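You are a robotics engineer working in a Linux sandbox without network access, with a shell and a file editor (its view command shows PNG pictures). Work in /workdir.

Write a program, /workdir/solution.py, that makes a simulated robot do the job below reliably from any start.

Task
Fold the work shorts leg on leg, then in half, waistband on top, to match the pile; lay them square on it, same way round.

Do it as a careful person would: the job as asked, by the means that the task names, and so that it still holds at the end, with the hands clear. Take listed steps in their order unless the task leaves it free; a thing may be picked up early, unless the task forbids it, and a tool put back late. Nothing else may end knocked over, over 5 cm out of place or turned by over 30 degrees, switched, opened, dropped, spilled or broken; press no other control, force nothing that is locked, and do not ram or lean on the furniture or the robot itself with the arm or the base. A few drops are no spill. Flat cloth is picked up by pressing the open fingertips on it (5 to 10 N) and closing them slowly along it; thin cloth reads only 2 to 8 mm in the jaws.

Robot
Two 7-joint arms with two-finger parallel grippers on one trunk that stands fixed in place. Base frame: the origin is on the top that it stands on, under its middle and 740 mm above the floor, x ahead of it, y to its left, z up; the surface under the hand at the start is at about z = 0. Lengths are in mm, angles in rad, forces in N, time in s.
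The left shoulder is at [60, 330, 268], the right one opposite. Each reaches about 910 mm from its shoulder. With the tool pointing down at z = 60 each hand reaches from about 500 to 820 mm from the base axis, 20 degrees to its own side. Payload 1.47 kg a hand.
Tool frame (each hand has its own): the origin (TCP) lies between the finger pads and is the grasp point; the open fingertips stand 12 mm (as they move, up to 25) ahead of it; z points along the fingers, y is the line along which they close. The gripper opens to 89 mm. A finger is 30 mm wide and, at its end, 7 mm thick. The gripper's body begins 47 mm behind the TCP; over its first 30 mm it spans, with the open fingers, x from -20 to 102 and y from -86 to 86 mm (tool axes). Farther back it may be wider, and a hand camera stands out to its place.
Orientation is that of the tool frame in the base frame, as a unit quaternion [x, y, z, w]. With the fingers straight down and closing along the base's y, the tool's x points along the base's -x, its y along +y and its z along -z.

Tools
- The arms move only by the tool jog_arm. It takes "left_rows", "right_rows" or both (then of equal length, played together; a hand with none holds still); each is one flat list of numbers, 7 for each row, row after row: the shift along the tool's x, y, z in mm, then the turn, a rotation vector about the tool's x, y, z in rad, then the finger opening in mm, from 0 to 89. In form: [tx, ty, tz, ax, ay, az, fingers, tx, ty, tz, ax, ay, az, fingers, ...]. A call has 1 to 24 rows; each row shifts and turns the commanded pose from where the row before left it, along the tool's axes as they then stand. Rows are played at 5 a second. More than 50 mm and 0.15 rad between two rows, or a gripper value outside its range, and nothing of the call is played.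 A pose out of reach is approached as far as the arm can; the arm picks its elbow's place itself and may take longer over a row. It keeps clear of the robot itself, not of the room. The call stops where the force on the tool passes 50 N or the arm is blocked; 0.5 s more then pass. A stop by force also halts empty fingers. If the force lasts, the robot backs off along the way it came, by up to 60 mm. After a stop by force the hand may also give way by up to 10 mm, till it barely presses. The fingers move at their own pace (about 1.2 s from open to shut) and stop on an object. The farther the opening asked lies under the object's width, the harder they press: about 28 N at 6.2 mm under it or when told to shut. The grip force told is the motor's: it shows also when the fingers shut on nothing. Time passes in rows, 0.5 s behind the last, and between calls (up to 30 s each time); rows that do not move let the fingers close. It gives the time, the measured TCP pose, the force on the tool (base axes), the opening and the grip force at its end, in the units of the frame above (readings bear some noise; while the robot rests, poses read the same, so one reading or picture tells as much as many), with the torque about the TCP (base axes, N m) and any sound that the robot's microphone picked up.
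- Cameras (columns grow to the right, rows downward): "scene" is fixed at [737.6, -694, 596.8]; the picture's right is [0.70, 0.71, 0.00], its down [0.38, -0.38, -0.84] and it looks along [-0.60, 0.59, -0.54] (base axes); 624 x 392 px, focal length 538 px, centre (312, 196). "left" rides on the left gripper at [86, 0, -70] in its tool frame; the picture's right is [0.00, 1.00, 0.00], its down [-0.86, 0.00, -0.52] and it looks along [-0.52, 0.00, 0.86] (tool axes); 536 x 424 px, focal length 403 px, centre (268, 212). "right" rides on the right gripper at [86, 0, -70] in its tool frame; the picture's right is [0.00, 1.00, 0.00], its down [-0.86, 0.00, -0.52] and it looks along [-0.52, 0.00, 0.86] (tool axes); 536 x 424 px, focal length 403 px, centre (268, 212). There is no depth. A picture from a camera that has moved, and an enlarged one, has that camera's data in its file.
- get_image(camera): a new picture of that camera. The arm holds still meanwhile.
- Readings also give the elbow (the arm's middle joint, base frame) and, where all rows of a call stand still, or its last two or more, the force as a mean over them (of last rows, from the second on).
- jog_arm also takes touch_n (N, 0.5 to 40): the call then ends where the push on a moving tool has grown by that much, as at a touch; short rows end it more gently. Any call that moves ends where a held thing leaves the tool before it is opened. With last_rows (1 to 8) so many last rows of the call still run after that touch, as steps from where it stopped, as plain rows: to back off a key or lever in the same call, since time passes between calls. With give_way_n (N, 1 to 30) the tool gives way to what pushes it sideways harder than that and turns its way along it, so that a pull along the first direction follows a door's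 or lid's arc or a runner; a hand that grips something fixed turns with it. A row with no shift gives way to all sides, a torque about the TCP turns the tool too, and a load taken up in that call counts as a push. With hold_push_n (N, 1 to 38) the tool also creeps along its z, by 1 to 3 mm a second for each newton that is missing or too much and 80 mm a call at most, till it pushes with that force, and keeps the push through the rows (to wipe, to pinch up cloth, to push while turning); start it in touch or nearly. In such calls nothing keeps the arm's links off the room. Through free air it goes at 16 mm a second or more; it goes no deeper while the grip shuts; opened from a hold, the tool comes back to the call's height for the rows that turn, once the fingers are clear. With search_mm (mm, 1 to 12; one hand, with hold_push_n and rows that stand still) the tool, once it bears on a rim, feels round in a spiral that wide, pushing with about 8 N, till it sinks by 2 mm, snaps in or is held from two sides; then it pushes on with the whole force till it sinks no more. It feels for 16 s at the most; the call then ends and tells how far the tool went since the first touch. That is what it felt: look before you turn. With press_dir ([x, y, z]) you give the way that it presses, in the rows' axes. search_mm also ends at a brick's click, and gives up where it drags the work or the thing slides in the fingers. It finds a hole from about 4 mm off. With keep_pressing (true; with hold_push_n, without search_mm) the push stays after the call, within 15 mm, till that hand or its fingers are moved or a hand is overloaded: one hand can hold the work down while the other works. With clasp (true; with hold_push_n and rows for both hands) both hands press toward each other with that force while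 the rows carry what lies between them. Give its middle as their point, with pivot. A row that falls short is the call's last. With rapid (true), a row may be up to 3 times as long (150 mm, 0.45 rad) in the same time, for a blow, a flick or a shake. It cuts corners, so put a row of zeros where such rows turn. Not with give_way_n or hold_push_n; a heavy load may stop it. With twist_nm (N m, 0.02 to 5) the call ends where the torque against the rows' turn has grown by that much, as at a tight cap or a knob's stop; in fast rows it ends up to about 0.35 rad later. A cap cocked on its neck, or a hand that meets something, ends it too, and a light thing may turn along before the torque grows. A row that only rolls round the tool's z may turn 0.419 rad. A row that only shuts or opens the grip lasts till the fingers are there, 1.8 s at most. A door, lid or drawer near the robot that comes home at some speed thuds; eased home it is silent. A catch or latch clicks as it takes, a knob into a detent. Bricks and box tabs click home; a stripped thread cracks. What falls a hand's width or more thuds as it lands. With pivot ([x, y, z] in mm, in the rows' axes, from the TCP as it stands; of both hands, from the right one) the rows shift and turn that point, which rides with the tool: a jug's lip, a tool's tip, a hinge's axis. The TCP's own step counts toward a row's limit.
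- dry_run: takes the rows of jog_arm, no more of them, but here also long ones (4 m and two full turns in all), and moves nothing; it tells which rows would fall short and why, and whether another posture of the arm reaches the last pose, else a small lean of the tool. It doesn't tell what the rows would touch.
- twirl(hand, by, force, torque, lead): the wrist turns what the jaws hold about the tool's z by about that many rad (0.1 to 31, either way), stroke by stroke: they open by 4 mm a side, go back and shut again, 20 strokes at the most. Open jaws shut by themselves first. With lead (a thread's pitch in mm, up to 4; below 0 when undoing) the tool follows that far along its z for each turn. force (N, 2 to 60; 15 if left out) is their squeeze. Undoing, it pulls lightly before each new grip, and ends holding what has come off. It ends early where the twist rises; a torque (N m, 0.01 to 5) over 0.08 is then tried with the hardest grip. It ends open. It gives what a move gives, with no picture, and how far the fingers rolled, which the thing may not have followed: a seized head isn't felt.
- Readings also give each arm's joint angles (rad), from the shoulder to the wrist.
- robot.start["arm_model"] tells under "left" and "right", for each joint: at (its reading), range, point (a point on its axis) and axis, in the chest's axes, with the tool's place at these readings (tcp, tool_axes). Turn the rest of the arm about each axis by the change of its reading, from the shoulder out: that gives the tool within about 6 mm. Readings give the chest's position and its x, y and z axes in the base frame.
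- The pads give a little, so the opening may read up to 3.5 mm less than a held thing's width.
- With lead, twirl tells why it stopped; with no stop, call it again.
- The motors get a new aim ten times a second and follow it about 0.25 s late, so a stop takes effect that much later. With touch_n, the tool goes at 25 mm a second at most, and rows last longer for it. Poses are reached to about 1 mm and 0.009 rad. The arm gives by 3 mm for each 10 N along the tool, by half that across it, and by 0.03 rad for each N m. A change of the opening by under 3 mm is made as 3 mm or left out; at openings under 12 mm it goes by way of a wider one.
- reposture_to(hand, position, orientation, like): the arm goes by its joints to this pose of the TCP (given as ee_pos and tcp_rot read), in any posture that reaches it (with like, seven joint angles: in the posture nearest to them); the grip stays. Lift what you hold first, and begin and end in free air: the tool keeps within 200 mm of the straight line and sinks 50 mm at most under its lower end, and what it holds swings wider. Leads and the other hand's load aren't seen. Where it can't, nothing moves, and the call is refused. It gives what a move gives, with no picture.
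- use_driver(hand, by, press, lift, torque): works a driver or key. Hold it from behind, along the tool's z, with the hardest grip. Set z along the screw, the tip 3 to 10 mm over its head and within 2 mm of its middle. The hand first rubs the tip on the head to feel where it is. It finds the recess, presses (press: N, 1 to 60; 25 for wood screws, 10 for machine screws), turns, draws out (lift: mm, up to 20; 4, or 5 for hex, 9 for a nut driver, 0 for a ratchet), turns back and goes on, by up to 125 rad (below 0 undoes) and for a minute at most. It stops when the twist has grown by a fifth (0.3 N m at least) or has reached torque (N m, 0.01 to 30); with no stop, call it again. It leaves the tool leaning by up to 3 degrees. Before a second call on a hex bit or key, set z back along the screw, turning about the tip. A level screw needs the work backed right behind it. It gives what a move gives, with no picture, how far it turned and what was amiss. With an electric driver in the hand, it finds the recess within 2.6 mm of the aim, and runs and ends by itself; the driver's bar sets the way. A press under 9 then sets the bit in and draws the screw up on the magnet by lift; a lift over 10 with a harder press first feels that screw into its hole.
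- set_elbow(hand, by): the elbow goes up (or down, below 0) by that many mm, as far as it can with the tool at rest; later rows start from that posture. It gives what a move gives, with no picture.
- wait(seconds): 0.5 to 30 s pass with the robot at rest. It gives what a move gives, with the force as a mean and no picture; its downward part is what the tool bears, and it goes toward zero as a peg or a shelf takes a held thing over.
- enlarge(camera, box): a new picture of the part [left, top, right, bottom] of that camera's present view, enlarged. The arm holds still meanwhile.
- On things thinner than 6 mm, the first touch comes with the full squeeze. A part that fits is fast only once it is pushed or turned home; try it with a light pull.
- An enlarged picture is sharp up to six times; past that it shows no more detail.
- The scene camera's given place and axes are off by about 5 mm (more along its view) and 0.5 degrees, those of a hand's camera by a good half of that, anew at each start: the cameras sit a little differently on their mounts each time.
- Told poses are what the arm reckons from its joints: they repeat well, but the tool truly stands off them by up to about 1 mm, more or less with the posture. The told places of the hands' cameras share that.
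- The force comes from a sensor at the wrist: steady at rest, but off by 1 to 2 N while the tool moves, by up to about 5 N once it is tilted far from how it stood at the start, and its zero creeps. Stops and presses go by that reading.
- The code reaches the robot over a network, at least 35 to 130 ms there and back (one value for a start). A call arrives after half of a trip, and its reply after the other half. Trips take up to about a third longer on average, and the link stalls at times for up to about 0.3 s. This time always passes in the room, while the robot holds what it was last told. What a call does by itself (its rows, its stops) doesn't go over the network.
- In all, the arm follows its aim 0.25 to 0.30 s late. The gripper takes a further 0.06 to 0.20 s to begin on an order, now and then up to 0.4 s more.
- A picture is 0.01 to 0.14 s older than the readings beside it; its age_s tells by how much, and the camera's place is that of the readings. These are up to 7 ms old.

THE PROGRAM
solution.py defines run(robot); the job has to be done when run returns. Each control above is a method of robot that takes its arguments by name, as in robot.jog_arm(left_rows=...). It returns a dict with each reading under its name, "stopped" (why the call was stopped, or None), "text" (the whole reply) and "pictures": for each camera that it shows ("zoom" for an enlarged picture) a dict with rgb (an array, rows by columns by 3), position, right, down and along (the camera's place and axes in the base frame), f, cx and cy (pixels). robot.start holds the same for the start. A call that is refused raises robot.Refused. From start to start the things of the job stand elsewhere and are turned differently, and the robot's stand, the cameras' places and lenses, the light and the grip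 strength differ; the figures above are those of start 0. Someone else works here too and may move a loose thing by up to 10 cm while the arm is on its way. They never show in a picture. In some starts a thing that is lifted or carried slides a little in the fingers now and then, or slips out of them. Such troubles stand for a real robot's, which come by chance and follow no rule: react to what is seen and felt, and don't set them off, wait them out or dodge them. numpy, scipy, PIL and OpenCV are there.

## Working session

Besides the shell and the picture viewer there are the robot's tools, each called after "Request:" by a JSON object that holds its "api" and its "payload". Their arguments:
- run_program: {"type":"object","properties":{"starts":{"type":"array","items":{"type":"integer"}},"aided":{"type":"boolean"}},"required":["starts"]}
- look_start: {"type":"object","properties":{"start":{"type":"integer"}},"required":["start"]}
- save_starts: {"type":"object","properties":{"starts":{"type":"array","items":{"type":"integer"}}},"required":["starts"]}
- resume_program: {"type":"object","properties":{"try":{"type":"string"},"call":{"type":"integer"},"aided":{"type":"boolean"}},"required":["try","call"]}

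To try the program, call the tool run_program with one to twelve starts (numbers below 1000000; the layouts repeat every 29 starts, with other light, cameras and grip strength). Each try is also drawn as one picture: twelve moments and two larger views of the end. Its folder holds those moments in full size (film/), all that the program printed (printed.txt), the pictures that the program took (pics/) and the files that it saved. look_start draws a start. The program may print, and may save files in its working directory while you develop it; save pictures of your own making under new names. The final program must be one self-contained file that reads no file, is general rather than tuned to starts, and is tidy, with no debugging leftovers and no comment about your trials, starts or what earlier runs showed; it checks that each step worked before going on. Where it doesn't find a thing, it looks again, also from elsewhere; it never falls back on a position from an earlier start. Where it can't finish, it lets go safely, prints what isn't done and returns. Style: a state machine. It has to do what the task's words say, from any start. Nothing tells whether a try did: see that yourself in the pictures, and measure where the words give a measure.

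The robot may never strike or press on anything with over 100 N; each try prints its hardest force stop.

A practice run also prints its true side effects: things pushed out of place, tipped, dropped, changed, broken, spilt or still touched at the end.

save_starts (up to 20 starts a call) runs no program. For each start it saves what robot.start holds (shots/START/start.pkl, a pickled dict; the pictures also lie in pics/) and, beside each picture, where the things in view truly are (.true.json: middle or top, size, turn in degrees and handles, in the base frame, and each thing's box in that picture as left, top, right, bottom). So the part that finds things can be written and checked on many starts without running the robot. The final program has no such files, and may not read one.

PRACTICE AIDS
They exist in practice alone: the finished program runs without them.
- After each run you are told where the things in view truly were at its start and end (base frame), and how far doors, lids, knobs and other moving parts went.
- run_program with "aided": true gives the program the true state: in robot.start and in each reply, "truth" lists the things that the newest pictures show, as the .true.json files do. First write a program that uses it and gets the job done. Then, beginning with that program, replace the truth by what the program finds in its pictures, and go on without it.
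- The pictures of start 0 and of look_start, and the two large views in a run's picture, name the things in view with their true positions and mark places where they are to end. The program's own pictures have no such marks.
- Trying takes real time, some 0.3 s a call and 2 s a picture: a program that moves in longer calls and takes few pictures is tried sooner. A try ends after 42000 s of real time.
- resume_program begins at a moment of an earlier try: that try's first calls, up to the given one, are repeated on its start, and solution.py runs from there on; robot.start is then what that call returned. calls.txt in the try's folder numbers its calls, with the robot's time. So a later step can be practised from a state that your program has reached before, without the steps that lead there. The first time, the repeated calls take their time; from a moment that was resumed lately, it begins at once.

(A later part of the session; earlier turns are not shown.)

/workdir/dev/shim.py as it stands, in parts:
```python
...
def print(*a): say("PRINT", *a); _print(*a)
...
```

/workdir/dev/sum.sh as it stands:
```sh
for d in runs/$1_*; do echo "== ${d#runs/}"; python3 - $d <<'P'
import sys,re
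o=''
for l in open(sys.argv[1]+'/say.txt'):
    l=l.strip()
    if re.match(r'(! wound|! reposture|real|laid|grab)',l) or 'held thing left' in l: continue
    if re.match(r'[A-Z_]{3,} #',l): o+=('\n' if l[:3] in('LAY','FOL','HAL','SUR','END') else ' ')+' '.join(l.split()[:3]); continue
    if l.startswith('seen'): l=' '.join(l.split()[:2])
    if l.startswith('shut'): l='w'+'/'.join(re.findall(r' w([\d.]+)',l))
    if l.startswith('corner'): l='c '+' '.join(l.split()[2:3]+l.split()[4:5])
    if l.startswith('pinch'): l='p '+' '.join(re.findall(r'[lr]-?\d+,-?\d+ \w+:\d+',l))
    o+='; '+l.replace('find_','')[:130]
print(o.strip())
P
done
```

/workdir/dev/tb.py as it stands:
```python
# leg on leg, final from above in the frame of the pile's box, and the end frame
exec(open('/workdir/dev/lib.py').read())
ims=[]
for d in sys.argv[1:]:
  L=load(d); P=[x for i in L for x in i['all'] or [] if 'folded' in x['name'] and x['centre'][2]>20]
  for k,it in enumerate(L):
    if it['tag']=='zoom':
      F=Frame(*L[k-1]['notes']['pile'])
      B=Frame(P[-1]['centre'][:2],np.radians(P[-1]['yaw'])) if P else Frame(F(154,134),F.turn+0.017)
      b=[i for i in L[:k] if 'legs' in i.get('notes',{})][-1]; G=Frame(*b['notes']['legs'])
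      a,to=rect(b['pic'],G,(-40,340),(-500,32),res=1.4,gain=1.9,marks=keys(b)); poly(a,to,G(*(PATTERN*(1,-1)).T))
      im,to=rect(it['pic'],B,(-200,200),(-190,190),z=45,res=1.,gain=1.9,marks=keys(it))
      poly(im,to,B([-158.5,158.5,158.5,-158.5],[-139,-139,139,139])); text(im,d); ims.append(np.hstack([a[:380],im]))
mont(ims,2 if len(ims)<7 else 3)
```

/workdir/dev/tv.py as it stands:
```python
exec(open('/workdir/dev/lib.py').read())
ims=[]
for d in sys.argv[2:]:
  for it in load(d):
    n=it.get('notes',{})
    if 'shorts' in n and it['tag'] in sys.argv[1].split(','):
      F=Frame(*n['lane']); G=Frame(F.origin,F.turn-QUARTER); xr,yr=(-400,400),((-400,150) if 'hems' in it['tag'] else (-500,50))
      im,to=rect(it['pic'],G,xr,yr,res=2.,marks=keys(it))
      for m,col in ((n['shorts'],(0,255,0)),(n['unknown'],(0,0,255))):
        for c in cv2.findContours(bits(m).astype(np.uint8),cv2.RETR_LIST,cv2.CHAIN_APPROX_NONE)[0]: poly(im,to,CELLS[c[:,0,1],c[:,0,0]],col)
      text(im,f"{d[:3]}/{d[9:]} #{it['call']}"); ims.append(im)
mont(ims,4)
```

Request:
{"api": "run_program", "payload": {"starts": [58,61,54,55,36,39,43,51,53,57,48,42], "aided": true}}

```text
start 58: the program ran to its end; ended at 297 s after 131 calls; force stops 0; side effects: none; picture: runs/037_start58/film.png
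truly, at the start (base frame, mm): blue work shorts middle [318.0, -344.0, 27.0], its own corners (two of the hem, then the upper outer ends) [[272.0, -307.0, 2.0], [283.0, -432.0, 1.0], [278.0, -374.0, 13.0], [229.0, -346.0, 1.0]], the middle of its top edge [298.0, -485.0, 34.0], 24% lying open; folded work shorts middle [227.0, 42.0, 24.0], turned 89.0 degrees; folded work shorts middle [247.0, 43.0, 8.0], turned 87.0 degrees
truly, at the end (base frame, mm): blue work shorts middle [238.0, 25.0, 44.0], its own corners (two of the hem, then the upper outer ends) [[218.0, 182.0, 34.0], [155.0, 175.0, 50.0], [98.0, 70.0, 47.0], [111.0, 90.0, 55.0]], the middle of its top edge [88.0, -97.0, 54.0], 31% lying open
Done: the shorts lie folded on the pile.

start 61: the program ran to its end; ended at 308 s after 133 calls; force stops 0; side effects: none; picture: runs/037_start61/film.png
truly, at the start (base frame, mm): blue work shorts middle [293.0, -414.0, 27.0], its own corners (two of the hem, then the upper outer ends) [[253.0, -373.0, 1.0], [247.0, -496.0, 1.0], [249.0, -440.0, 13.0], [204.0, -405.0, 1.0]], the middle of its top edge [255.0, -552.0, 34.0], 24% lying open; folded work shorts middle [257.0, 71.0, 24.0], turned 110.0 degrees; folded work shorts middle [280.0, 66.0, 8.0], turned 108.0 degrees
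truly, at the end (base frame, mm): blue work shorts middle [271.0, 60.0, 44.0], its own corners (two of the hem, then the upper outer ends) [[185.0, 198.0, 34.0], [151.0, 184.0, 42.0], [125.0, 59.0, 45.0], [129.0, 75.0, 62.0]], the middle of its top edge [169.0, -99.0, 52.0], 30% lying open
Done: the shorts lie folded on the pile.

start 54: the program ran to its end; ended at 630 s after 289 calls; force stops 0; side effects: none; picture: runs/037_start54/film.png
truly, at the start (base frame, mm): blue work shorts middle [295.0, -355.0, 27.0], its own corners (two of the hem, then the upper outer ends) [[260.0, -309.0, 1.0], [240.0, -431.0, 1.0], [249.0, -375.0, 13.0], [208.0, -335.0, 1.0]], the middle of its top edge [241.0, -487.0, 33.0], 24% lying open; folded work shorts middle [244.0, 78.0, 24.0], turned 93.0 degrees; folded work shorts middle [263.0, 80.0, 8.0], turned 90.0 degrees
truly, at the end (base frame, mm): blue work shorts middle [421.0, -366.0, 13.0], its own corners (two of the hem, then the upper outer ends) [[521.0, -668.0, 1.0], [506.0, -75.0, 1.0], [284.0, -165.0, 1.0], [255.0, -546.0, 2.0]], the middle of its top edge [282.0, -361.0, 1.0], 59% lying open
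halve: the lower leg hung loose
fold_legs: the cloth left the left and the right hand

start 55: the program ran to its end; ended at 792 s after 333 calls; force stops 0; side effects: none; picture: runs/037_start55/film.png
truly, at the start (base frame, mm): blue work shorts middle [382.0, -359.0, 27.0], its own corners (two of the hem, then the upper outer ends) [[356.0, -308.0, 1.0], [316.0, -426.0, 1.0], [334.0, -371.0, 13.0], [300.0, -326.0, 1.0]], the middle of its top edge [308.0, -481.0, 33.0], 24% lying open; folded work shorts middle [255.0, 54.0, 24.0], turned 78.0 degrees; folded work shorts middle [268.0, 42.0, 8.0], turned 75.0 degrees
truly, at the end (base frame, mm): blue work shorts middle [266.0, 29.0, 45.0], its own corners (two of the hem, then the upper outer ends) [[237.0, 201.0, 43.0], [289.0, 198.0, 43.0], [158.0, 120.0, 67.0], [143.0, 92.0, 48.0]], the middle of its top edge [93.0, -58.0, 49.0], 30% lying open
hang: the cloth left the right hand
Done: the shorts lie folded on the pile.

start 36: the program ran to its end; ended at 310 s after 134 calls; force stops 0; side effects: none; picture: runs/037_start36/film.png
truly, at the start (base frame, mm): blue work shorts middle [261.0, 10.0, 27.0], its own corners (two of the hem, then the upper outer ends) [[258.0, 68.0, 1.0], [172.0, -22.0, 1.0], [211.0, 20.0, 13.0], [200.0, 76.0, 1.0]], the middle of its top edge [142.0, -68.0, 33.0], 24% lying open; folded work shorts middle [504.0, 399.0, 24.0], turned 32.0 degrees; folded work shorts middle [504.0, 381.0, 8.0], turned 29.0 degrees
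truly, at the end (base frame, mm): blue work shorts middle [502.0, 379.0, 44.0], its own corners (two of the hem, then the upper outer ends) [[619.0, 473.0, 34.0], [613.0, 509.0, 37.0], [483.0, 516.0, 46.0], [489.0, 509.0, 73.0]], the middle of its top edge [319.0, 442.0, 55.0], 30% lying open
Done: the shorts lie folded on the pile.

start 39: the program ran to its end; ended at 824 s after 360 calls; force stops 0; side effects: none; picture: runs/037_start39/film.png
truly, at the start (base frame, mm): blue work shorts middle [211.0, -36.0, 27.0], its own corners (two of the hem, then the upper outer ends) [[184.0, 15.0, 2.0], [144.0, -103.0, 1.0], [162.0, -48.0, 13.0], [128.0, -3.0, 1.0]], the middle of its top edge [137.0, -158.0, 34.0], 24% lying open; folded work shorts middle [503.0, 408.0, 24.0], turned 55.0 degrees; folded work shorts middle [514.0, 395.0, 8.0], turned 52.0 degrees
truly, at the end (base frame, mm): blue work shorts middle [498.0, 386.0, 45.0], its own corners (two of the hem, then the upper outer ends) [[490.0, 564.0, 31.0], [585.0, 513.0, 33.0], [416.0, 518.0, 65.0], [424.0, 502.0, 49.0]], the middle of its top edge [308.0, 370.0, 42.0], 30% lying open; folded work shorts middle [503.0, 407.0, 24.0], turned 54.0 degrees
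lay_by_waist: the cloth left the right hand
hang: the cloth left the left hand
Done: the shorts lie folded on the pile.

start 43: the program ran to its end; ended at 308 s after 135 calls; force stops 0; side effects: none; picture: runs/037_start43/film.png
truly, at the start (base frame, mm): blue work shorts middle [234.0, 14.0, 27.0], its own corners (two of the hem, then the upper outer ends) [[221.0, 71.0, 2.0], [152.0, -32.0, 1.0], [183.0, 16.0, 13.0], [163.0, 68.0, 1.0]], the middle of its top edge [130.0, -83.0, 34.0], 24% lying open; folded work shorts middle [474.0, 448.0, 24.0], turned 46.0 degrees; folded work shorts middle [490.0, 436.0, 8.0], turned 43.0 degrees
truly, at the end (base frame, mm): blue work shorts middle [467.0, 426.0, 44.0], its own corners (two of the hem, then the upper outer ends) [[549.0, 563.0, 34.0], [515.0, 603.0, 41.0], [418.0, 553.0, 46.0], [414.0, 545.0, 75.0]], the middle of its top edge [277.0, 436.0, 45.0], 29% lying open; folded work shorts middle [474.0, 448.0, 24.0], turned 46.0 degrees; folded work shorts middle [490.0, 436.0, 8.0], turned 43.0 degrees
Done: the shorts lie folded on the pile.

start 51: the program ran to its end; ended at 319 s after 153 calls; force stops 0; side effects: none; picture: runs/037_start51/film.png
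truly, at the start (base frame, mm): blue work shorts middle [147.0, -56.0, 27.0], its own corners (two of the hem, then the upper outer ends) [[142.0, 2.0, 2.0], [60.0, -92.0, 1.0], [97.0, -48.0, 13.0], [84.0, 7.0, 1.0]], the middle of its top edge [32.0, -140.0, 33.0], 24% lying open; folded work shorts middle [552.0, 353.0, 24.0], turned 48.0 degrees; folded work shorts middle [566.0, 341.0, 8.0], turned 45.0 degrees
truly, at the end (base frame, mm): blue work shorts middle [551.0, 332.0, 45.0], its own corners (two of the hem, then the upper outer ends) [[653.0, 454.0, 35.0], [622.0, 495.0, 43.0], [480.0, 465.0, 38.0], [486.0, 455.0, 62.0]], the middle of its top edge [353.0, 337.0, 52.0], 29% lying open
hang: no low corner is seen
Done: the shorts lie folded on the pile.

start 53: the program ran to its end; ended at 300 s after 134 calls; force stops 0; side effects: none; picture: runs/037_start53/film.png
truly, at the start (base frame, mm): blue work shorts middle [161.0, -66.0, 27.0], its own corners (two of the hem, then the upper outer ends) [[166.0, -9.0, 2.0], [68.0, -85.0, 1.0], [113.0, -49.0, 13.0], [110.0, 7.0, 1.0]], the middle of its top edge [32.0, -127.0, 33.0], 24% lying open
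truly, at the end (base frame, mm): blue work shorts middle [517.0, 325.0, 44.0], its own corners (two of the hem, then the upper outer ends) [[615.0, 464.0, 33.0], [585.0, 482.0, 39.0], [487.0, 458.0, 46.0], [476.0, 464.0, 56.0]], the middle of its top edge [328.0, 358.0, 48.0], 29% lying open
Done: the shorts lie folded on the pile.

start 57: the program ran to its end; ended at 296 s after 133 calls; force stops 0; side effects: none; picture: runs/037_start57/film.png
truly, at the start (base frame, mm): blue work shorts middle [222.0, -17.0, 27.0], its own corners (two of the hem, then the upper outer ends) [[227.0, 40.0, 2.0], [130.0, -38.0, 1.0], [175.0, -1.0, 13.0], [170.0, 55.0, 1.0]], the middle of its top edge [95.0, -80.0, 33.0], 24% lying open; folded work shorts middle [528.0, 390.0, 24.0], turned 60.0 degrees; folded work shorts middle [539.0, 374.0, 8.0], turned 57.0 degrees
truly, at the end (base frame, mm): blue work shorts middle [539.0, 372.0, 45.0], its own corners (two of the hem, then the upper outer ends) [[595.0, 528.0, 34.0], [559.0, 536.0, 49.0], [444.0, 484.0, 38.0], [439.0, 477.0, 71.0]], the middle of its top edge [341.0, 341.0, 51.0], 30% lying open
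Done: the shorts lie folded on the pile.

start 48: the program ran to its end; ended at 635 s after 294 calls; force stops 0; side effects: none; picture: runs/037_start48/film.png
truly, at the start (base frame, mm): blue work shorts middle [295.0, -105.0, 27.0], its own corners (two of the hem, then the upper outer ends) [[247.0, -73.0, 1.0], [268.0, -195.0, 1.0], [258.0, -139.0, 13.0], [207.0, -115.0, 1.0]], the middle of its top edge [287.0, -247.0, 34.0], 24% lying open
truly, at the end (base frame, mm): blue work shorts middle [369.0, 403.0, 44.0], its own corners (two of the hem, then the upper outer ends) [[277.0, 556.0, 39.0], [335.0, 565.0, 41.0], [220.0, 422.0, 48.0], [231.0, 431.0, 48.0]], the middle of its top edge [241.0, 257.0, 37.0], 29% lying open; folded work shorts middle [343.0, 409.0, 24.0], turned 100.0 degrees; folded work shorts middle [360.0, 408.0, 8.0], turned 98.0 degrees
halve: the lower leg hung loose
halve: the lower leg hung loose

start 42: the program ran to its end; ended at 319 s after 138 calls; force stops 0; side effects: none; picture: runs/037_start42/film.png
truly, at the start (base frame, mm): blue work shorts middle [388.0, -71.0, 27.0], its own corners (two of the hem, then the upper outer ends) [[352.0, -26.0, 2.0], [336.0, -149.0, 1.0], [343.0, -92.0, 13.0], [301.0, -54.0, 1.0]], the middle of its top edge [339.0, -205.0, 34.0], 24% lying open
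truly, at the end (base frame, mm): blue work shorts middle [385.0, 434.0, 44.0], its own corners (two of the hem, then the upper outer ends) [[296.0, 562.0, 34.0], [242.0, 542.0, 29.0], [233.0, 443.0, 47.0], [258.0, 451.0, 63.0]], the middle of its top edge [293.0, 272.0, 50.0], 29% lying open; folded work shorts middle [365.0, 448.0, 24.0], turned 105.0 degrees; folded work shorts middle [384.0, 445.0, 8.0], turned 102.0 degrees
Done: the shorts lie folded on the pile.
```

```bash
cd /workdir; bash dev/sum.sh 037
```

```text
== 037_start36
SURVEY #0 t0 PICK #6 t10; p l288,190 Oa:125; w7.6 HANG #10 t23; ~l #11 w7.6>4.8 z417; c Ob:30 L533; ~r #22 w9.6>7.6 z685 HANG #24 t57; ~r #25 w7.6>3.6 z873; c Oa:35 L682; taut 541 T0.5
LAY_BY_HEMS #40 t94; lay 520,280 0; seen 0.68; waist 7; band_shows 111
LAY_BY_WAIST #53 t120; p l232,501 Wa:21 r192,152 Wb:24; w3.6/7.2; ~r #58 w7.2>4.4 z476; taut 366 T8.9; lay 200,220 150; seen 0.9; waist 6; slit c276 h460 w83
FOLD_LEGS #73 t172; slit c276 h460 w83; p l229,205 N:68 r550,16 Ob:271; w6.4/4.0; taut 386 T2.3; lay 240,0 220
HALVE #102 t235; seen 0.49; legs 14 O286; p r249,-3 N:251 l407,100 Ob:199; w9.2/10.4; lay 423,232 -64; moment -189 T1.5; moment -188 T0.8; top 79.0 CHECK #128 t295; final Oa295,140,34 Ob307,174,37 Wb197,244,46 Wa199,235,73 N18,260,55; band_shows 111; PRINT Done: the shorts lie folded on the pile.
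END #134 t310
== 037_start39
SURVEY #0 t0 PICK #6 t10; p l162,140 Oa:126; w7.6 HANG #10 t24; ~l #11 w7.6>4.4 z416; c Ob:32 L524 HANG #24 t56; c Oa:31 L674; taut 540 T0.5
LAY_BY_HEMS #40 t91; lay 520,380 0; seen 0.62; waist 10; band_shows 111
LAY_BY_WAIST #52 t118; p l231,582 Wa:17 r210,237 Wb:18; w8.5/3.7; ~r #57 w3.7>2.3 z475; ~r #63 w2.3>0.0 z476; PRINT lay_by_waist: the cloth left the right hand RECOVER #63 t149 HANG #67 t159; ~l #68 w7.6>3.7 z824; c Ob:31 L637; taut 541 T0.9
LAY_BY_HEMS #83 t197; lay 520,380 0; seen 0.49; waist inf; band_shows 000 PICK #95 t224; p l518,108 Ob:29; w8.1 HANG #99 t238; ~l #101 w7.1>5.5 z879; c Oa:42 L630 HANG #123 t275; c Ob:46 L652; taut 540 T0.7
LAY_BY_HEMS #140 t314; lay 520,380 0; seen 0.55; waist 21; band_shows 110 TAKE_HEMS #152 t339; seen 0.55; p l520,632 Ob:25 r519,100 Oa:24; w5.5/3.9; ~l #159 w5.5>3.9 z395; taut 540 T0.8
LAY_BY_HEMS #162 t372; lay 520,380 0; seen 0.56; waist 35; band_shows 011 TAKE_HEMS #173 t394; seen 0.56; p l525,644 Ob:14 r518,110 Oa:28; w4.4/3.9; taut 540 T1.0
LAY_BY_HEMS #183 t423; lay 520,380 0; seen 0.54; waist 37; band_shows 010 TAKE_HEMS #195 t449 PICK #195 t449; p l522,666 Ob:22; w4.4 HANG #199 t464; c Oa:66 L624 HANG #213 t493; c Ob:35 L683; PRINT hang: the cloth left the left hand RECOVER #226 t517 HANG #229 t526; c Ob:58 L673; taut 540 T0.1
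LAY_BY_HEMS #244 t557; lay 540,320 0; seen 0.65; waist 19; band_shows 110 TAKE_HEMS #256 t585; seen 0.65; p l557,592 Ob:46 r537,73 Oa:34; w7.1/6.0; taut 541 T0.6
LAY_BY_HEMS #266 t617; lay 540,320 0; seen 0.57; waist 19; band_shows 111
LAY_BY_WAIST #278 t644; p l340,535 Wb:28 r284,200 Wa:20; w6.0/5.3; taut 368 T7.7; lay 200,260 150; seen 0.87; waist 9; slit c264 h436 w86
FOLD_LEGS #299 t697; slit c264 h436 w86; p l227,243 N:62 r526,64 Ob:280; w6.4/8.7; ~r #315 w8.7>3.7 z355; taut 362 T1.1; lay 260,20 230
HALVE #328 t754; seen 0.49; legs 12 O293; p r275,19 N:250 l411,149 Ob:188; w9.9/10.8; lay 498,225 -40; moment 119 T-0.2; moment 121 T0.1; top 75.0 CHECK #354 t808; final Oa271,236,31 Ob288,129,33 Wb190,267,65 Wa182,251,49 N7,263,42; band_shows 110; PRINT Done: the shorts lie folded on the pile.
END #360 t824
== 037_start42
SURVEY #0 t0 PICK #6 t10; p l308,88 Oa:122; w5.5 HANG #10 t25; c Ob:35 L527 HANG #24 t57; c Oa:51 L648; taut 540 T0.6
LAY_BY_HEMS #46 t99; lay 500,-60 10; seen 0.7; waist 6; band_shows 111
LAY_BY_WAIST #57 t123; p l227,140 Wa:21 r198,-219 Wb:30; w7.7/5.5; ~r #62 w5.5>2.9 z477; ~l #64 w7.3>4.8 z474; taut 378 T8.0; lay 180,60 160; seen 0.91; waist 8; slit c276 h452 w91
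FOLD_LEGS #77 t179; slit c276 h452 w91; p l209,46 N:59 r552,-79 Oa:265; w5.9/12.3; taut 377 T2.5; lay 240,-220 190; ~r #100 w12.3>4.0 z346
HALVE #107 t248; seen 0.49; legs 11 O289; p r253,-226 N:253 l440,-208 Oa:216; w13.2/12.1; lay 500,331 11; ~l #117 w13.2>9.7 z333; ~r #117 w11.7>8.8 z339; moment -174 T0.7; moment -191 T-0.3; top 79.0 CHECK #133 t308; final Oa278,169,34 Ob271,227,29 Wb177,258,47 Wa179,232,63 N-3,240,50; band_shows 011; PRINT Done: the shorts lie folded on the pile.
END #138 t319
== 037_start43
SURVEY #0 t0 PICK #6 t10; p l230,194 Oa:123; w4.5 HANG #10 t24; c Ob:35 L528 HANG #24 t60; c Oa:110 L656; taut 541 T0.4
LAY_BY_HEMS #42 t98; lay 520,360 10; seen 0.65; waist 16; band_shows 111
LAY_BY_WAIST #55 t125; p l252,546 Wa:18 r247,204 Wb:27; w3.2/5.2; taut 362 T8.1; lay 200,220 160; seen 0.9; waist 7; slit c280 h464 w77
FOLD_LEGS #75 t175; slit c280 h464 w77; p l221,212 N:60 r571,74 Ob:257; w6.5/4.0; ~l #91 w6.5>4.8 z357; taut 390 T2.6; lay 260,20 230
HALVE #104 t240; seen 0.5; legs 19 O290; p r282,17 N:257 l411,154 Ob:222; w10.8/11.5; lay 442,268 -48; moment -81 T2.5; moment -99 T-0.0; top 82.0 CHECK #129 t294; final Oa291,157,34 Ob295,210,41 Wb191,243,46 Wa183,240,75 N9,260,45; band_shows 111; PRINT Done: the shorts lie folded on the pile.
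END #135 t308
== 037_start48
SURVEY #0 t0 PICK #6 t10; p l178,16 Oa:112; w7.1 HANG #10 t23; c Ob:25 L543 HANG #24 t55; c Oa:50 L647; taut 540 T0.8
LAY_BY_HEMS #48 t94; lay 540,-140 0; seen 0.64; waist 6; band_shows 111
LAY_BY_WAIST #59 t116; p l301,36 Wa:24 r278,-315 Wb:29; w8.8/9.9; taut 370 T7.5; lay 200,20 150; seen 0.88; waist 10; slit c280 h460 w87
FOLD_LEGS #79 t160; slit c280 h460 w87; p l231,7 N:67 r557,-172 Oa:243; w8.4/12.5; taut 386 T2.6; lay 360,-100 270; ~r #101 w12.5>4.1 z344
HALVE #108 t219; seen 0.48; legs 13 O288; p r381,-89 N:266 l395,98 Ob:219; w8.4/12.5; ~l #122 w8.4>6.9 z326; lay 470,281 6; moment 28 T0.2; moment -32 T-0.2; PRINT halve: the lower leg hung loose RECOVER #137 t284
SURVEY #141 t293 PICK #146 t299; p l280,487 Oa:63; w4.3 HANG #150 t317; c Oa:28 L614 HANG #167 t354; c Ob:39 L666; taut 541 T0.4
LAY_BY_HEMS #183 t391; lay 540,-160 0; seen 0.67; waist 26; band_shows 111 TAKE_HEMS #194 t413; seen 0.67; p l533,109 Ob:19 r536,-439 Oa:23; w4.3/6.4; taut 541 T0.7
LAY_BY_HEMS #204 t438; lay 540,-140 0; seen 0.59; waist 12; band_shows 111
LAY_BY_WAIST #215 t460; p l283,-21 Wb:29 r339,-365 Wa:21; w6.0/6.9; taut 367 T7.7; lay 200,20 140; seen 0.88; waist 10; slit c272 h444 w92
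FOLD_LEGS #235 t509; slit c272 h444 w92; p l227,7 N:65 r505,-215 Ob:235; w8.0/4.3; taut 371 T1.1; lay 280,-140 250; ! short fold_legs 260 left : row 4 (row 4: the arm would meet the other arm; short by 5.0 mm and 0.017 rad) 115,-67,38 463,-198,36; ! short fold_legs 263 left : row 1 (row 1: the arm would meet the other arm; short by 12.0 mm and 0.0 rad) 115,-67,38 462,-201,48
HALVE #264 t567; seen 0.48; legs 9 O290; p r300,-131 N:260 l380,40 Ob:205; w9.2/11.6; lay 474,281 6; moment 35 T0.3; moment -39 T-0.1; PRINT halve: the lower leg hung loose RECOVER #290 t626; LATE
END #294 t635
== 037_start51
SURVEY #0 t0 PICK #6 t10; p l166,120 Oa:120; w7.9 HANG #10 t24; ~l #11 w7.9>6.5 z416; c Ob:35 L509; ~r #22 w7.2>4.3 z666 HANG #24 t57; PRINT hang: no low corner is seen RECOVER #42 t73 HANG #45 t79; c Oa:36 L667; ~l #56 w6.5>3.6 z692; taut 541 T0.3
LAY_BY_HEMS #60 t112; lay 520,280 0; seen 0.69; waist 7; band_shows 111
LAY_BY_WAIST #73 t138; p l234,495 Wa:15 r186,152 Wb:27; w10.1/4.3; taut 364 T8.4; lay 200,240 140; seen 0.89; waist 8; slit c272 h448 w107
FOLD_LEGS #93 t184; slit c272 h448 w107; p l223,217 N:58 r502,-10 Oa:269; w6.0/7.7; ~r #109 w7.7>5.3 z354; taut 375 T0.9; lay 240,0 220
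HALVE #122 t251; seen 0.47; legs 9 O288; p r249,-7 N:257 l409,93 Oa:210; w10.8/11.5; lay 525,174 -46; moment 108 T1.2; moment 76 T0.0; top 83.0 CHECK #148 t308; final Oa299,123,35 Ob308,174,43 Wb189,257,38 Wa186,246,62 N9,263,52; band_shows 111; PRINT Done: the shorts lie folded on the pile.
END #153 t319
== 037_start53
SURVEY #0 t0 PICK #7 t14; p l214,100 Oa:119; w10.8 HANG #11 t27; ~l #12 w10.8>9.3 z416; c Ob:28 L516; ~l #23 w8.7>7.1 z639 HANG #25 t59; c Oa:37 L660; taut 540 T0.6
LAY_BY_HEMS #41 t94; lay 520,360 10; seen 0.7; waist 6; band_shows 111
LAY_BY_WAIST #53 t121; p l205,502 Wa:20 r237,150 Wb:22; w9.9/5.9; ~r #58 w5.9>4.0 z475; taut 377 T8.3; lay 200,140 160; seen 0.88; waist 5; slit c276 h456 w94
FOLD_LEGS #73 t171; slit c276 h456 w94; p l236,126 N:65 r580,-6 Ob:270; w6.5/4.3; ~l #89 w6.5>4.7 z357; taut 382 T3.1; lay 240,-20 220
HALVE #102 t227; seen 0.49; legs 23 O283; p r253,-16 N:251 l404,97 Ob:212; w8.7/11.5; lay 476,174 -52; moment 16 T1.3; moment 35 T-0.0; top 74.0 CHECK #128 t284; final Oa303,152,33 Ob292,185,39 Wb203,233,46 Wa199,244,56 N18,263,48; band_shows 111; PRINT Done: the shorts lie folded on the pile.
END #134 t300
== 037_start54
SURVEY #0 t0 PICK #6 t11; p r222,-196 Oa:119; w8.4 HANG #10 t26; ~r #11 w8.4>6.8 z418; c Ob:29 L517 HANG #24 t60; c Oa:53 L675; taut 539 T0.6
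LAY_BY_HEMS #42 t97; lay 520,-380 0; seen 0.66; waist 3; band_shows 111
LAY_BY_WAIST #53 t120; p l253,-192 Wb:32 r233,-548 Wa:25; w4.7/4.7; taut 369 T8.3; lay 200,-240 210; seen 0.88; waist 5; slit c272 h444 w79
FOLD_LEGS #73 t167; slit c272 h444 w79; p r219,-231 N:63 l530,-59 Oa:252; w6.5/8.4; ~l #89 w6.5>4.3 z354; taut 370 T2.3; lay 440,-280 310
HALVE #102 t226; seen 0.49; legs 15 O282; p r451,-267 N:249 l350,-108 Ob:203; w1.9/12.1; lay 354,-69 -2; ~r #112 w11.5>9.9 z337; moment 224 T0.2; moment 124 T-0.0; PRINT halve: the lower leg hung loose RECOVER #126 t278
SURVEY #129 t285 PICK #134 t292; p r134,-138 Wa:48; w9.9 HANG #138 t307; ~r #139 w9.9>8.4 z417; c Ob:29 L521 HANG #152 t341; c Oa:44 L670; taut 540 T0.6
LAY_BY_HEMS #170 t377; lay 520,-380 0; seen 0.68; waist 7; band_shows 111
LAY_BY_WAIST #183 t403; p l247,-175 Wb:29 r199,-521 Wa:20; w10.5/5.3; taut 376 T8.5; lay 220,-280 210; seen 0.86; waist 9; slit c272 h440 w76
FOLD_LEGS #204 t454; slit c272 h440 w76; p r237,-266 N:65 l548,-100 Oa:254; w; PRINT fold_legs: the cloth left the left and the right hand RECOVER #220 t494
SURVEY #224 t503 PICK #229 t509; p l462,126 Ob:29; w4.3 HANG #233 t522; c Oa:42 L644 HANG #247 t553; c Ob:50 L689; taut 541 T0.6
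LAY_BY_HEMS #274 t598; lay 520,-380 0; seen 0.59; waist 8; band_shows 110; LATE
END #289 t630
== 037_start55
SURVEY #0 t0 PICK #6 t10; p r332,-190 Oa:120; w4.4 HANG #10 t26; c Ob:32 L543 HANG #24 t56; c Oa:36 L656; taut 540 T0.5
LAY_BY_HEMS #40 t92; lay 520,-380 0; seen 0.69; waist 28; band_shows 110 TAKE_HEMS #53 t121; seen 0.69; p l521,-114 Ob:15 r505,-655 Oa:30; w5.1/6.5; ~r #62 w6.5>5.1 z394; taut 541 T0.5
LAY_BY_HEMS #65 t153; lay 520,-380 0; seen 0.7; waist 16; band_shows 110 TAKE_HEMS #77 t179; seen 0.7; p l514,-108 Ob:16 r520,-657 Oa:29; w6.8/7.5; ~l #84 w6.8>5.1 z395; taut 540 T0.7
LAY_BY_HEMS #87 t210; lay 520,-380 0; seen 0.7; waist 15; band_shows 110 TAKE_HEMS #99 t238 PICK #99 t238; p r530,-130 Ob:40; w10.5 HANG #103 t253; ~r #104 w10.5>4.1 z416; c Oa:25 L593 HANG #117 t286; c Ob:125 L664; PRINT hang: the cloth left the right hand RECOVER #131 t310 HANG #134 t318; c Ob:33 L668; taut 540 T1.5
LAY_BY_HEMS #149 t353; lay 520,-380 0; seen 0.6; waist 6; band_shows 111
LAY_BY_WAIST #161 t380; p l198,-194 Wa:15 r236,-546 Wb:27; w8.8/7.1; ~r #166 w7.1>4.4 z475; taut 372 T9.6; lay 220,-280 210; seen 0.79; waist 7; slit c272 h412 w101 TAKE_HEMS #181 t427; seen 0.79; p l471,103 Oa:45 r579,-390 Ob:54; w9.2/9.5; ~r #188 w9.5>6.8 z395; taut 540 T2.2
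LAY_BY_HEMS #191 t459; lay 520,-380 0; seen 0.59; waist 6; band_shows 110 PICK #202 t484; p r526,-122 Oa:30; w6.8 HANG #206 t503; ~r #208 w6.5>4.8 z880; c Ob:28 L623 HANG #222 t541; c Oa:46 L604; taut 514 T0.8
LAY_BY_HEMS #240 t578; lay 520,-380 0; seen 0.68; waist 5; band_shows 111
LAY_BY_WAIST #251 t602; p l209,-230 Wb:21 r240,-586 Wa:20; w11.2/5.4; ~l #256 w11.2>9.5 z475; taut 373 T8.0; lay 220,-280 210; ~l #263 w9.5>5.1 z140; seen 0.83; waist 9; slit c268 h432 w88
FOLD_LEGS #272 t658; slit c268 h432 w88; p r255,-277 N:60 l553,-106 Oa:247; w4.1/8.2; ~r #288 w8.2>5.1 z357; taut 353 T3.2; lay 520,140 340
HALVE #301 t719; seen 0.47; legs 14 O282; p r513,158 N:253 l343,238 Oa:179; w8.2/11.9; ~l #312 w8.2>6.8 z328; lay 325,-117 -17; ~r #313 w11.2>8.2 z336; moment 210 T1.7; moment 219 T0.7; top 77.0 CHECK #328 t778; final Oa296,185,43 Ob305,134,43 Wb199,244,67 Wa168,252,48 N11,267,49; band_shows 110; PRINT Done: the shorts lie folded on the pile.
END #333 t792
== 037_start57
SURVEY #0 t0 PICK #6 t10; p l264,156 Oa:121; w6.5 HANG #10 t23; c Ob:38 L516 HANG #24 t56; c Oa:96 L680; taut 541 T0.8
LAY_BY_HEMS #42 t90; lay 520,380 0; seen 0.59; waist 9; band_shows 111
LAY_BY_WAIST #53 t115; p l230,547 Wa:26 r199,199 Wb:27; w9.5/8.0; ~r #58 w8.0>4.5 z475; taut 372 T8.2; lay 200,240 150; seen 0.85; waist 9; slit c268 h440 w79
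FOLD_LEGS #73 t160; slit c268 h440 w79; p l222,222 N:62 r523,39 Ob:231; w6.5/4.5; taut 367 T1.5; lay 260,20 230
HALVE #102 t230; seen 0.48; legs 15 O288; p r283,21 N:263 l418,153 Ob:202; w7.5/11.5; lay 546,207 -34; moment -117 T0.7; moment -48 T0.1; top 83.0 CHECK #128 t286; final Oa305,150,34 Ob294,185,49 Wb189,257,38 Wa181,257,71 N14,270,51; band_shows 111; PRINT Done: the shorts lie folded on the pile.
END #133 t296
== 037_start58
SURVEY #0 t0 PICK #6 t10; p r322,-468 N:29; w7.9 HANG #10 t25; c Oa:30 L433 HANG #24 t59; c Ob:30 L672; taut 540 T0.3
LAY_BY_HEMS #40 t94; lay 520,-380 0; seen 0.64; waist 6; band_shows 111
LAY_BY_WAIST #51 t118; p l233,-246 Wa:21 r266,-596 Wb:25; w8.8/5.9; ~l #56 w8.8>5.3 z474; taut 377 T8.9; lay 200,-240 210; seen 0.88; waist 3; slit c276 h456 w80
FOLD_LEGS #72 t168; slit c276 h456 w80; p r229,-231 N:65 l551,-52 Ob:259; w4.0/8.8; taut 381 T1.6; lay 500,180 350
HALVE #101 t229; seen 0.48; legs 23 O289; p r487,194 N:254 l306,246 Ob:156; w10.3/9.2; lay 329,-109 -5; moment -71 T0.1; moment -17 T0.0; top 72.0 CHECK #126 t284; final Oa294,146,34 Ob284,209,50 Wb178,262,47 Wa198,250,55 N10,266,54; band_shows 111; PRINT Done: the shorts lie folded on the pile.
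END #131 t297
== 037_start61
SURVEY #0 t0 PICK #6 t10; p r282,-540 N:29; w7.5 HANG #10 t26; c Oa:28 L443 HANG #24 t62; c Ob:55 L673; taut 540 T0.2
LAY_BY_HEMS #42 t98; lay 520,-380 0; seen 0.63; waist 6; band_shows 111
LAY_BY_WAIST #53 t122; p l209,-292 Wa:18 r301,-632 Wb:23; ! short lay_by_waist 57 left : row 6 (row 6: the arm would meet the robot's body; short by 5.0 mm and 0.0 rad) 207,-294,31 301,-63; w8.1/4.4; taut 375 T7.9; lay 200,-240 210; seen 0.86; waist 8; slit c268 h444 w79
FOLD_LEGS #74 t174; slit c268 h444 w79; p r244,-231 N:69 l551,-50 Ob:238; w12.3/7.5; ~l #90 w12.3>4.0 z354; taut 369 T2.9; lay 440,-280 310
HALVE #103 t239; seen 0.48; legs 12 O288; p r446,-274 N:256 l345,-115 Ob:210; w10.0/11.2; lay 406,-37 16; moment -122 T0.0; moment -101 T-0.2; top 70.0 CHECK #128 t294; final Oa300,158,34 Ob298,195,42 Wb188,260,45 Wa202,251,62 N24,270,52; band_shows 111; PRINT Done: the shorts lie folded on the pile.
END #133 t308
```

```bash
cd /workdir; python3 dev/tb.py 037_start{36,39,42,43,51,53,55,57,58,61}; python3 -c "
import cv2; im=cv2.imread('/workdir/dev/a.png'); print(im.shape); cv2.imwrite('/workdir/dev/a.png',cv2.resize(im,None,fx=.8,fy=.8,interpolation=cv2.INTER_AREA))"
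```

```text
(1520, 2016, 3)
```

View /workdir/dev/a.png

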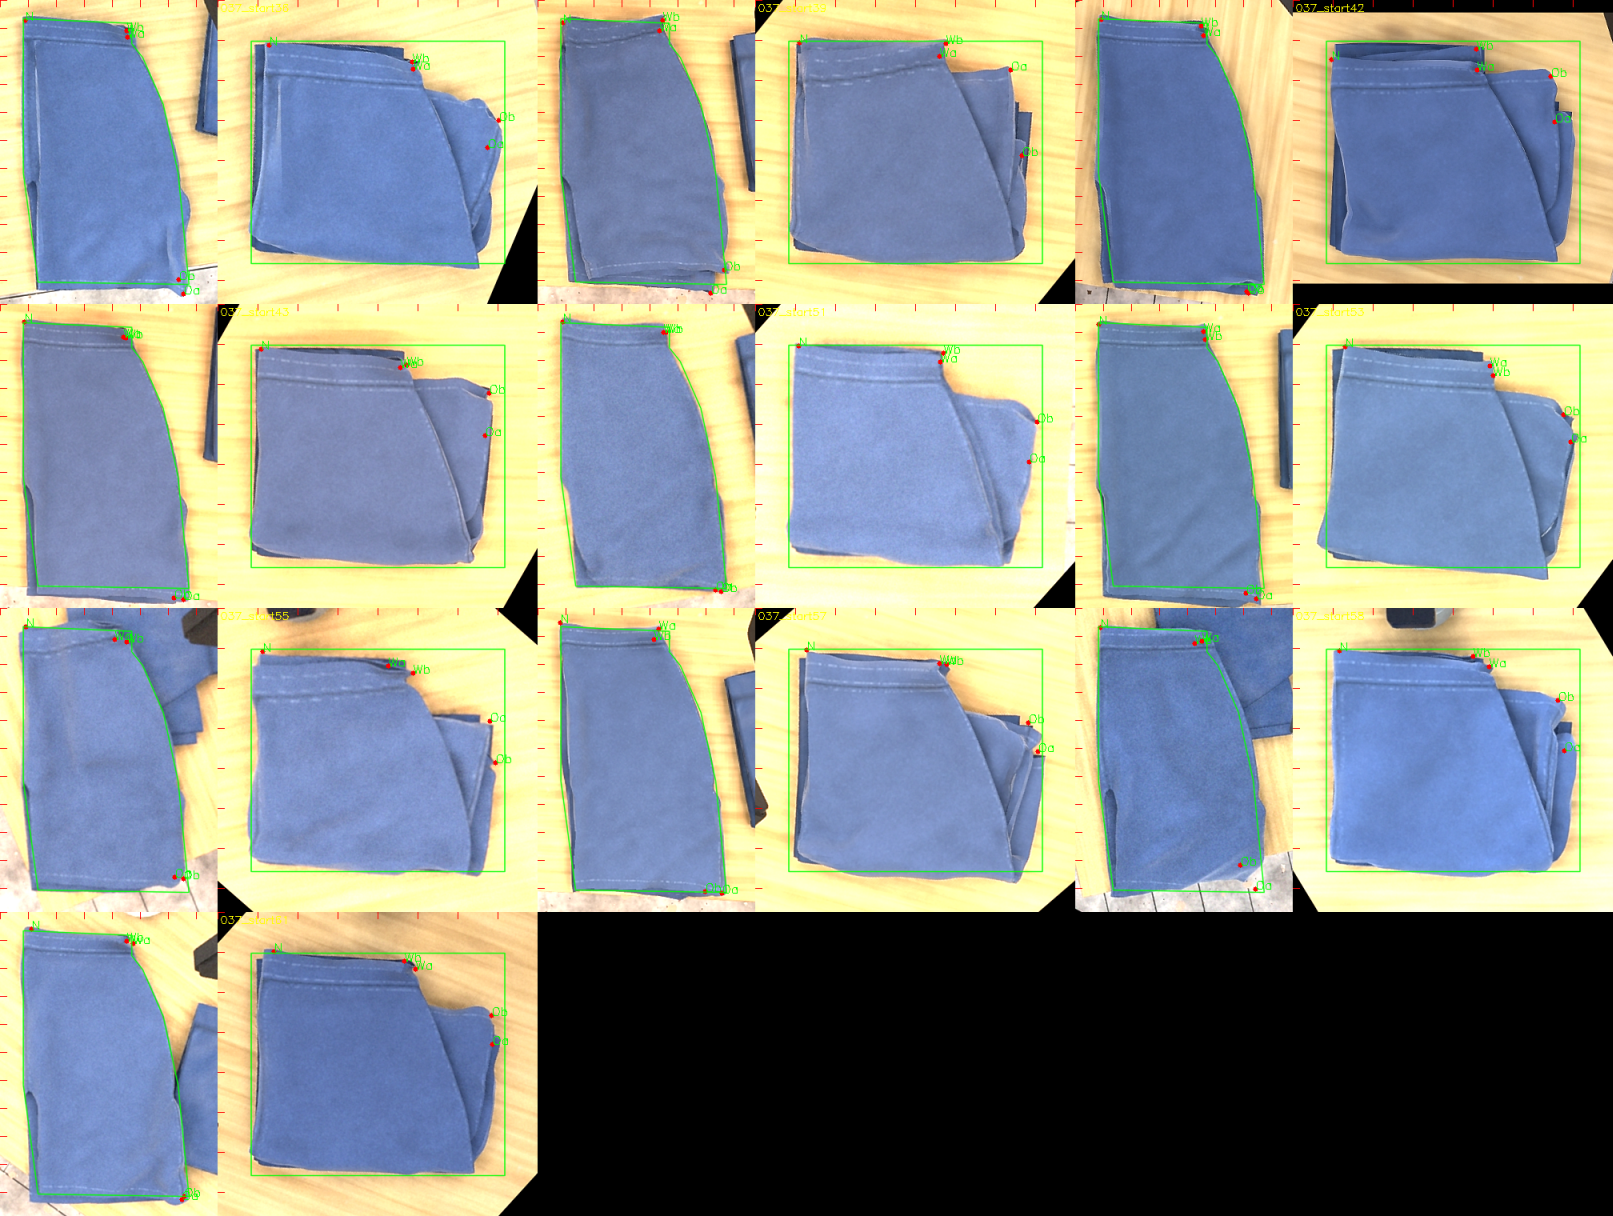

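```bash
cd /workdir && python3 dev/tv.py lay_by_hems 037_start{39,55,54,48}; grep -n -A8 "FOLD_LEGS #204" runs/037_start54/say.txt | cut -c1-220; sed -n 204,221p runs/037_start54/calls.txt | tr '\n' ';'
```

```text
80:FOLD_LEGS #204 t454
81-  find_slit c272 h440 w76
82-  pinch r237,-266 N:65 Wa:192 l548,-100 Oa:254 Ob:288
83- ! wound left 205 480,-135,150 [-1.6, -0.9, 2.0, 1.4, 0.8, 1.3, 0.9]
84- ! stop fold_legs 209 stopped in row 1 (left hand): the held thing left the tool; the commanded pose is now the measured one
85- ! stop fold_legs 215 stopped in row 1 (left hand): the held thing left the tool; the commanded pose is now the measured one
86- ! stop fold_legs 219 stopped in row 7 (left hand): the held thing left the tool; the commanded pose is now the measured one
87-  shut #219 t490
88-PRINT fold_legs: the cloth left the left and the right hand
204 454.2 s get_image;205 459.6 s jog_arm;206 460.8 s jog_arm;207 463.4 s jog_arm;208 468.0 s jog_arm;209 469.0 s jog_arm;210 469.8 s jog_arm;211 472.4 s jog_arm;212 474.2 s jog_arm;213 476.8 s jog_arm;214 481.2 s jog_arm;215 482.2 s jog_arm;216 483.0 s jog_arm;217 485.1 s jog_arm;218 487.3 s jog_arm;219 490.1 s jog_arm;220 494.1 s jog_arm;221 495.2 s wait;
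```

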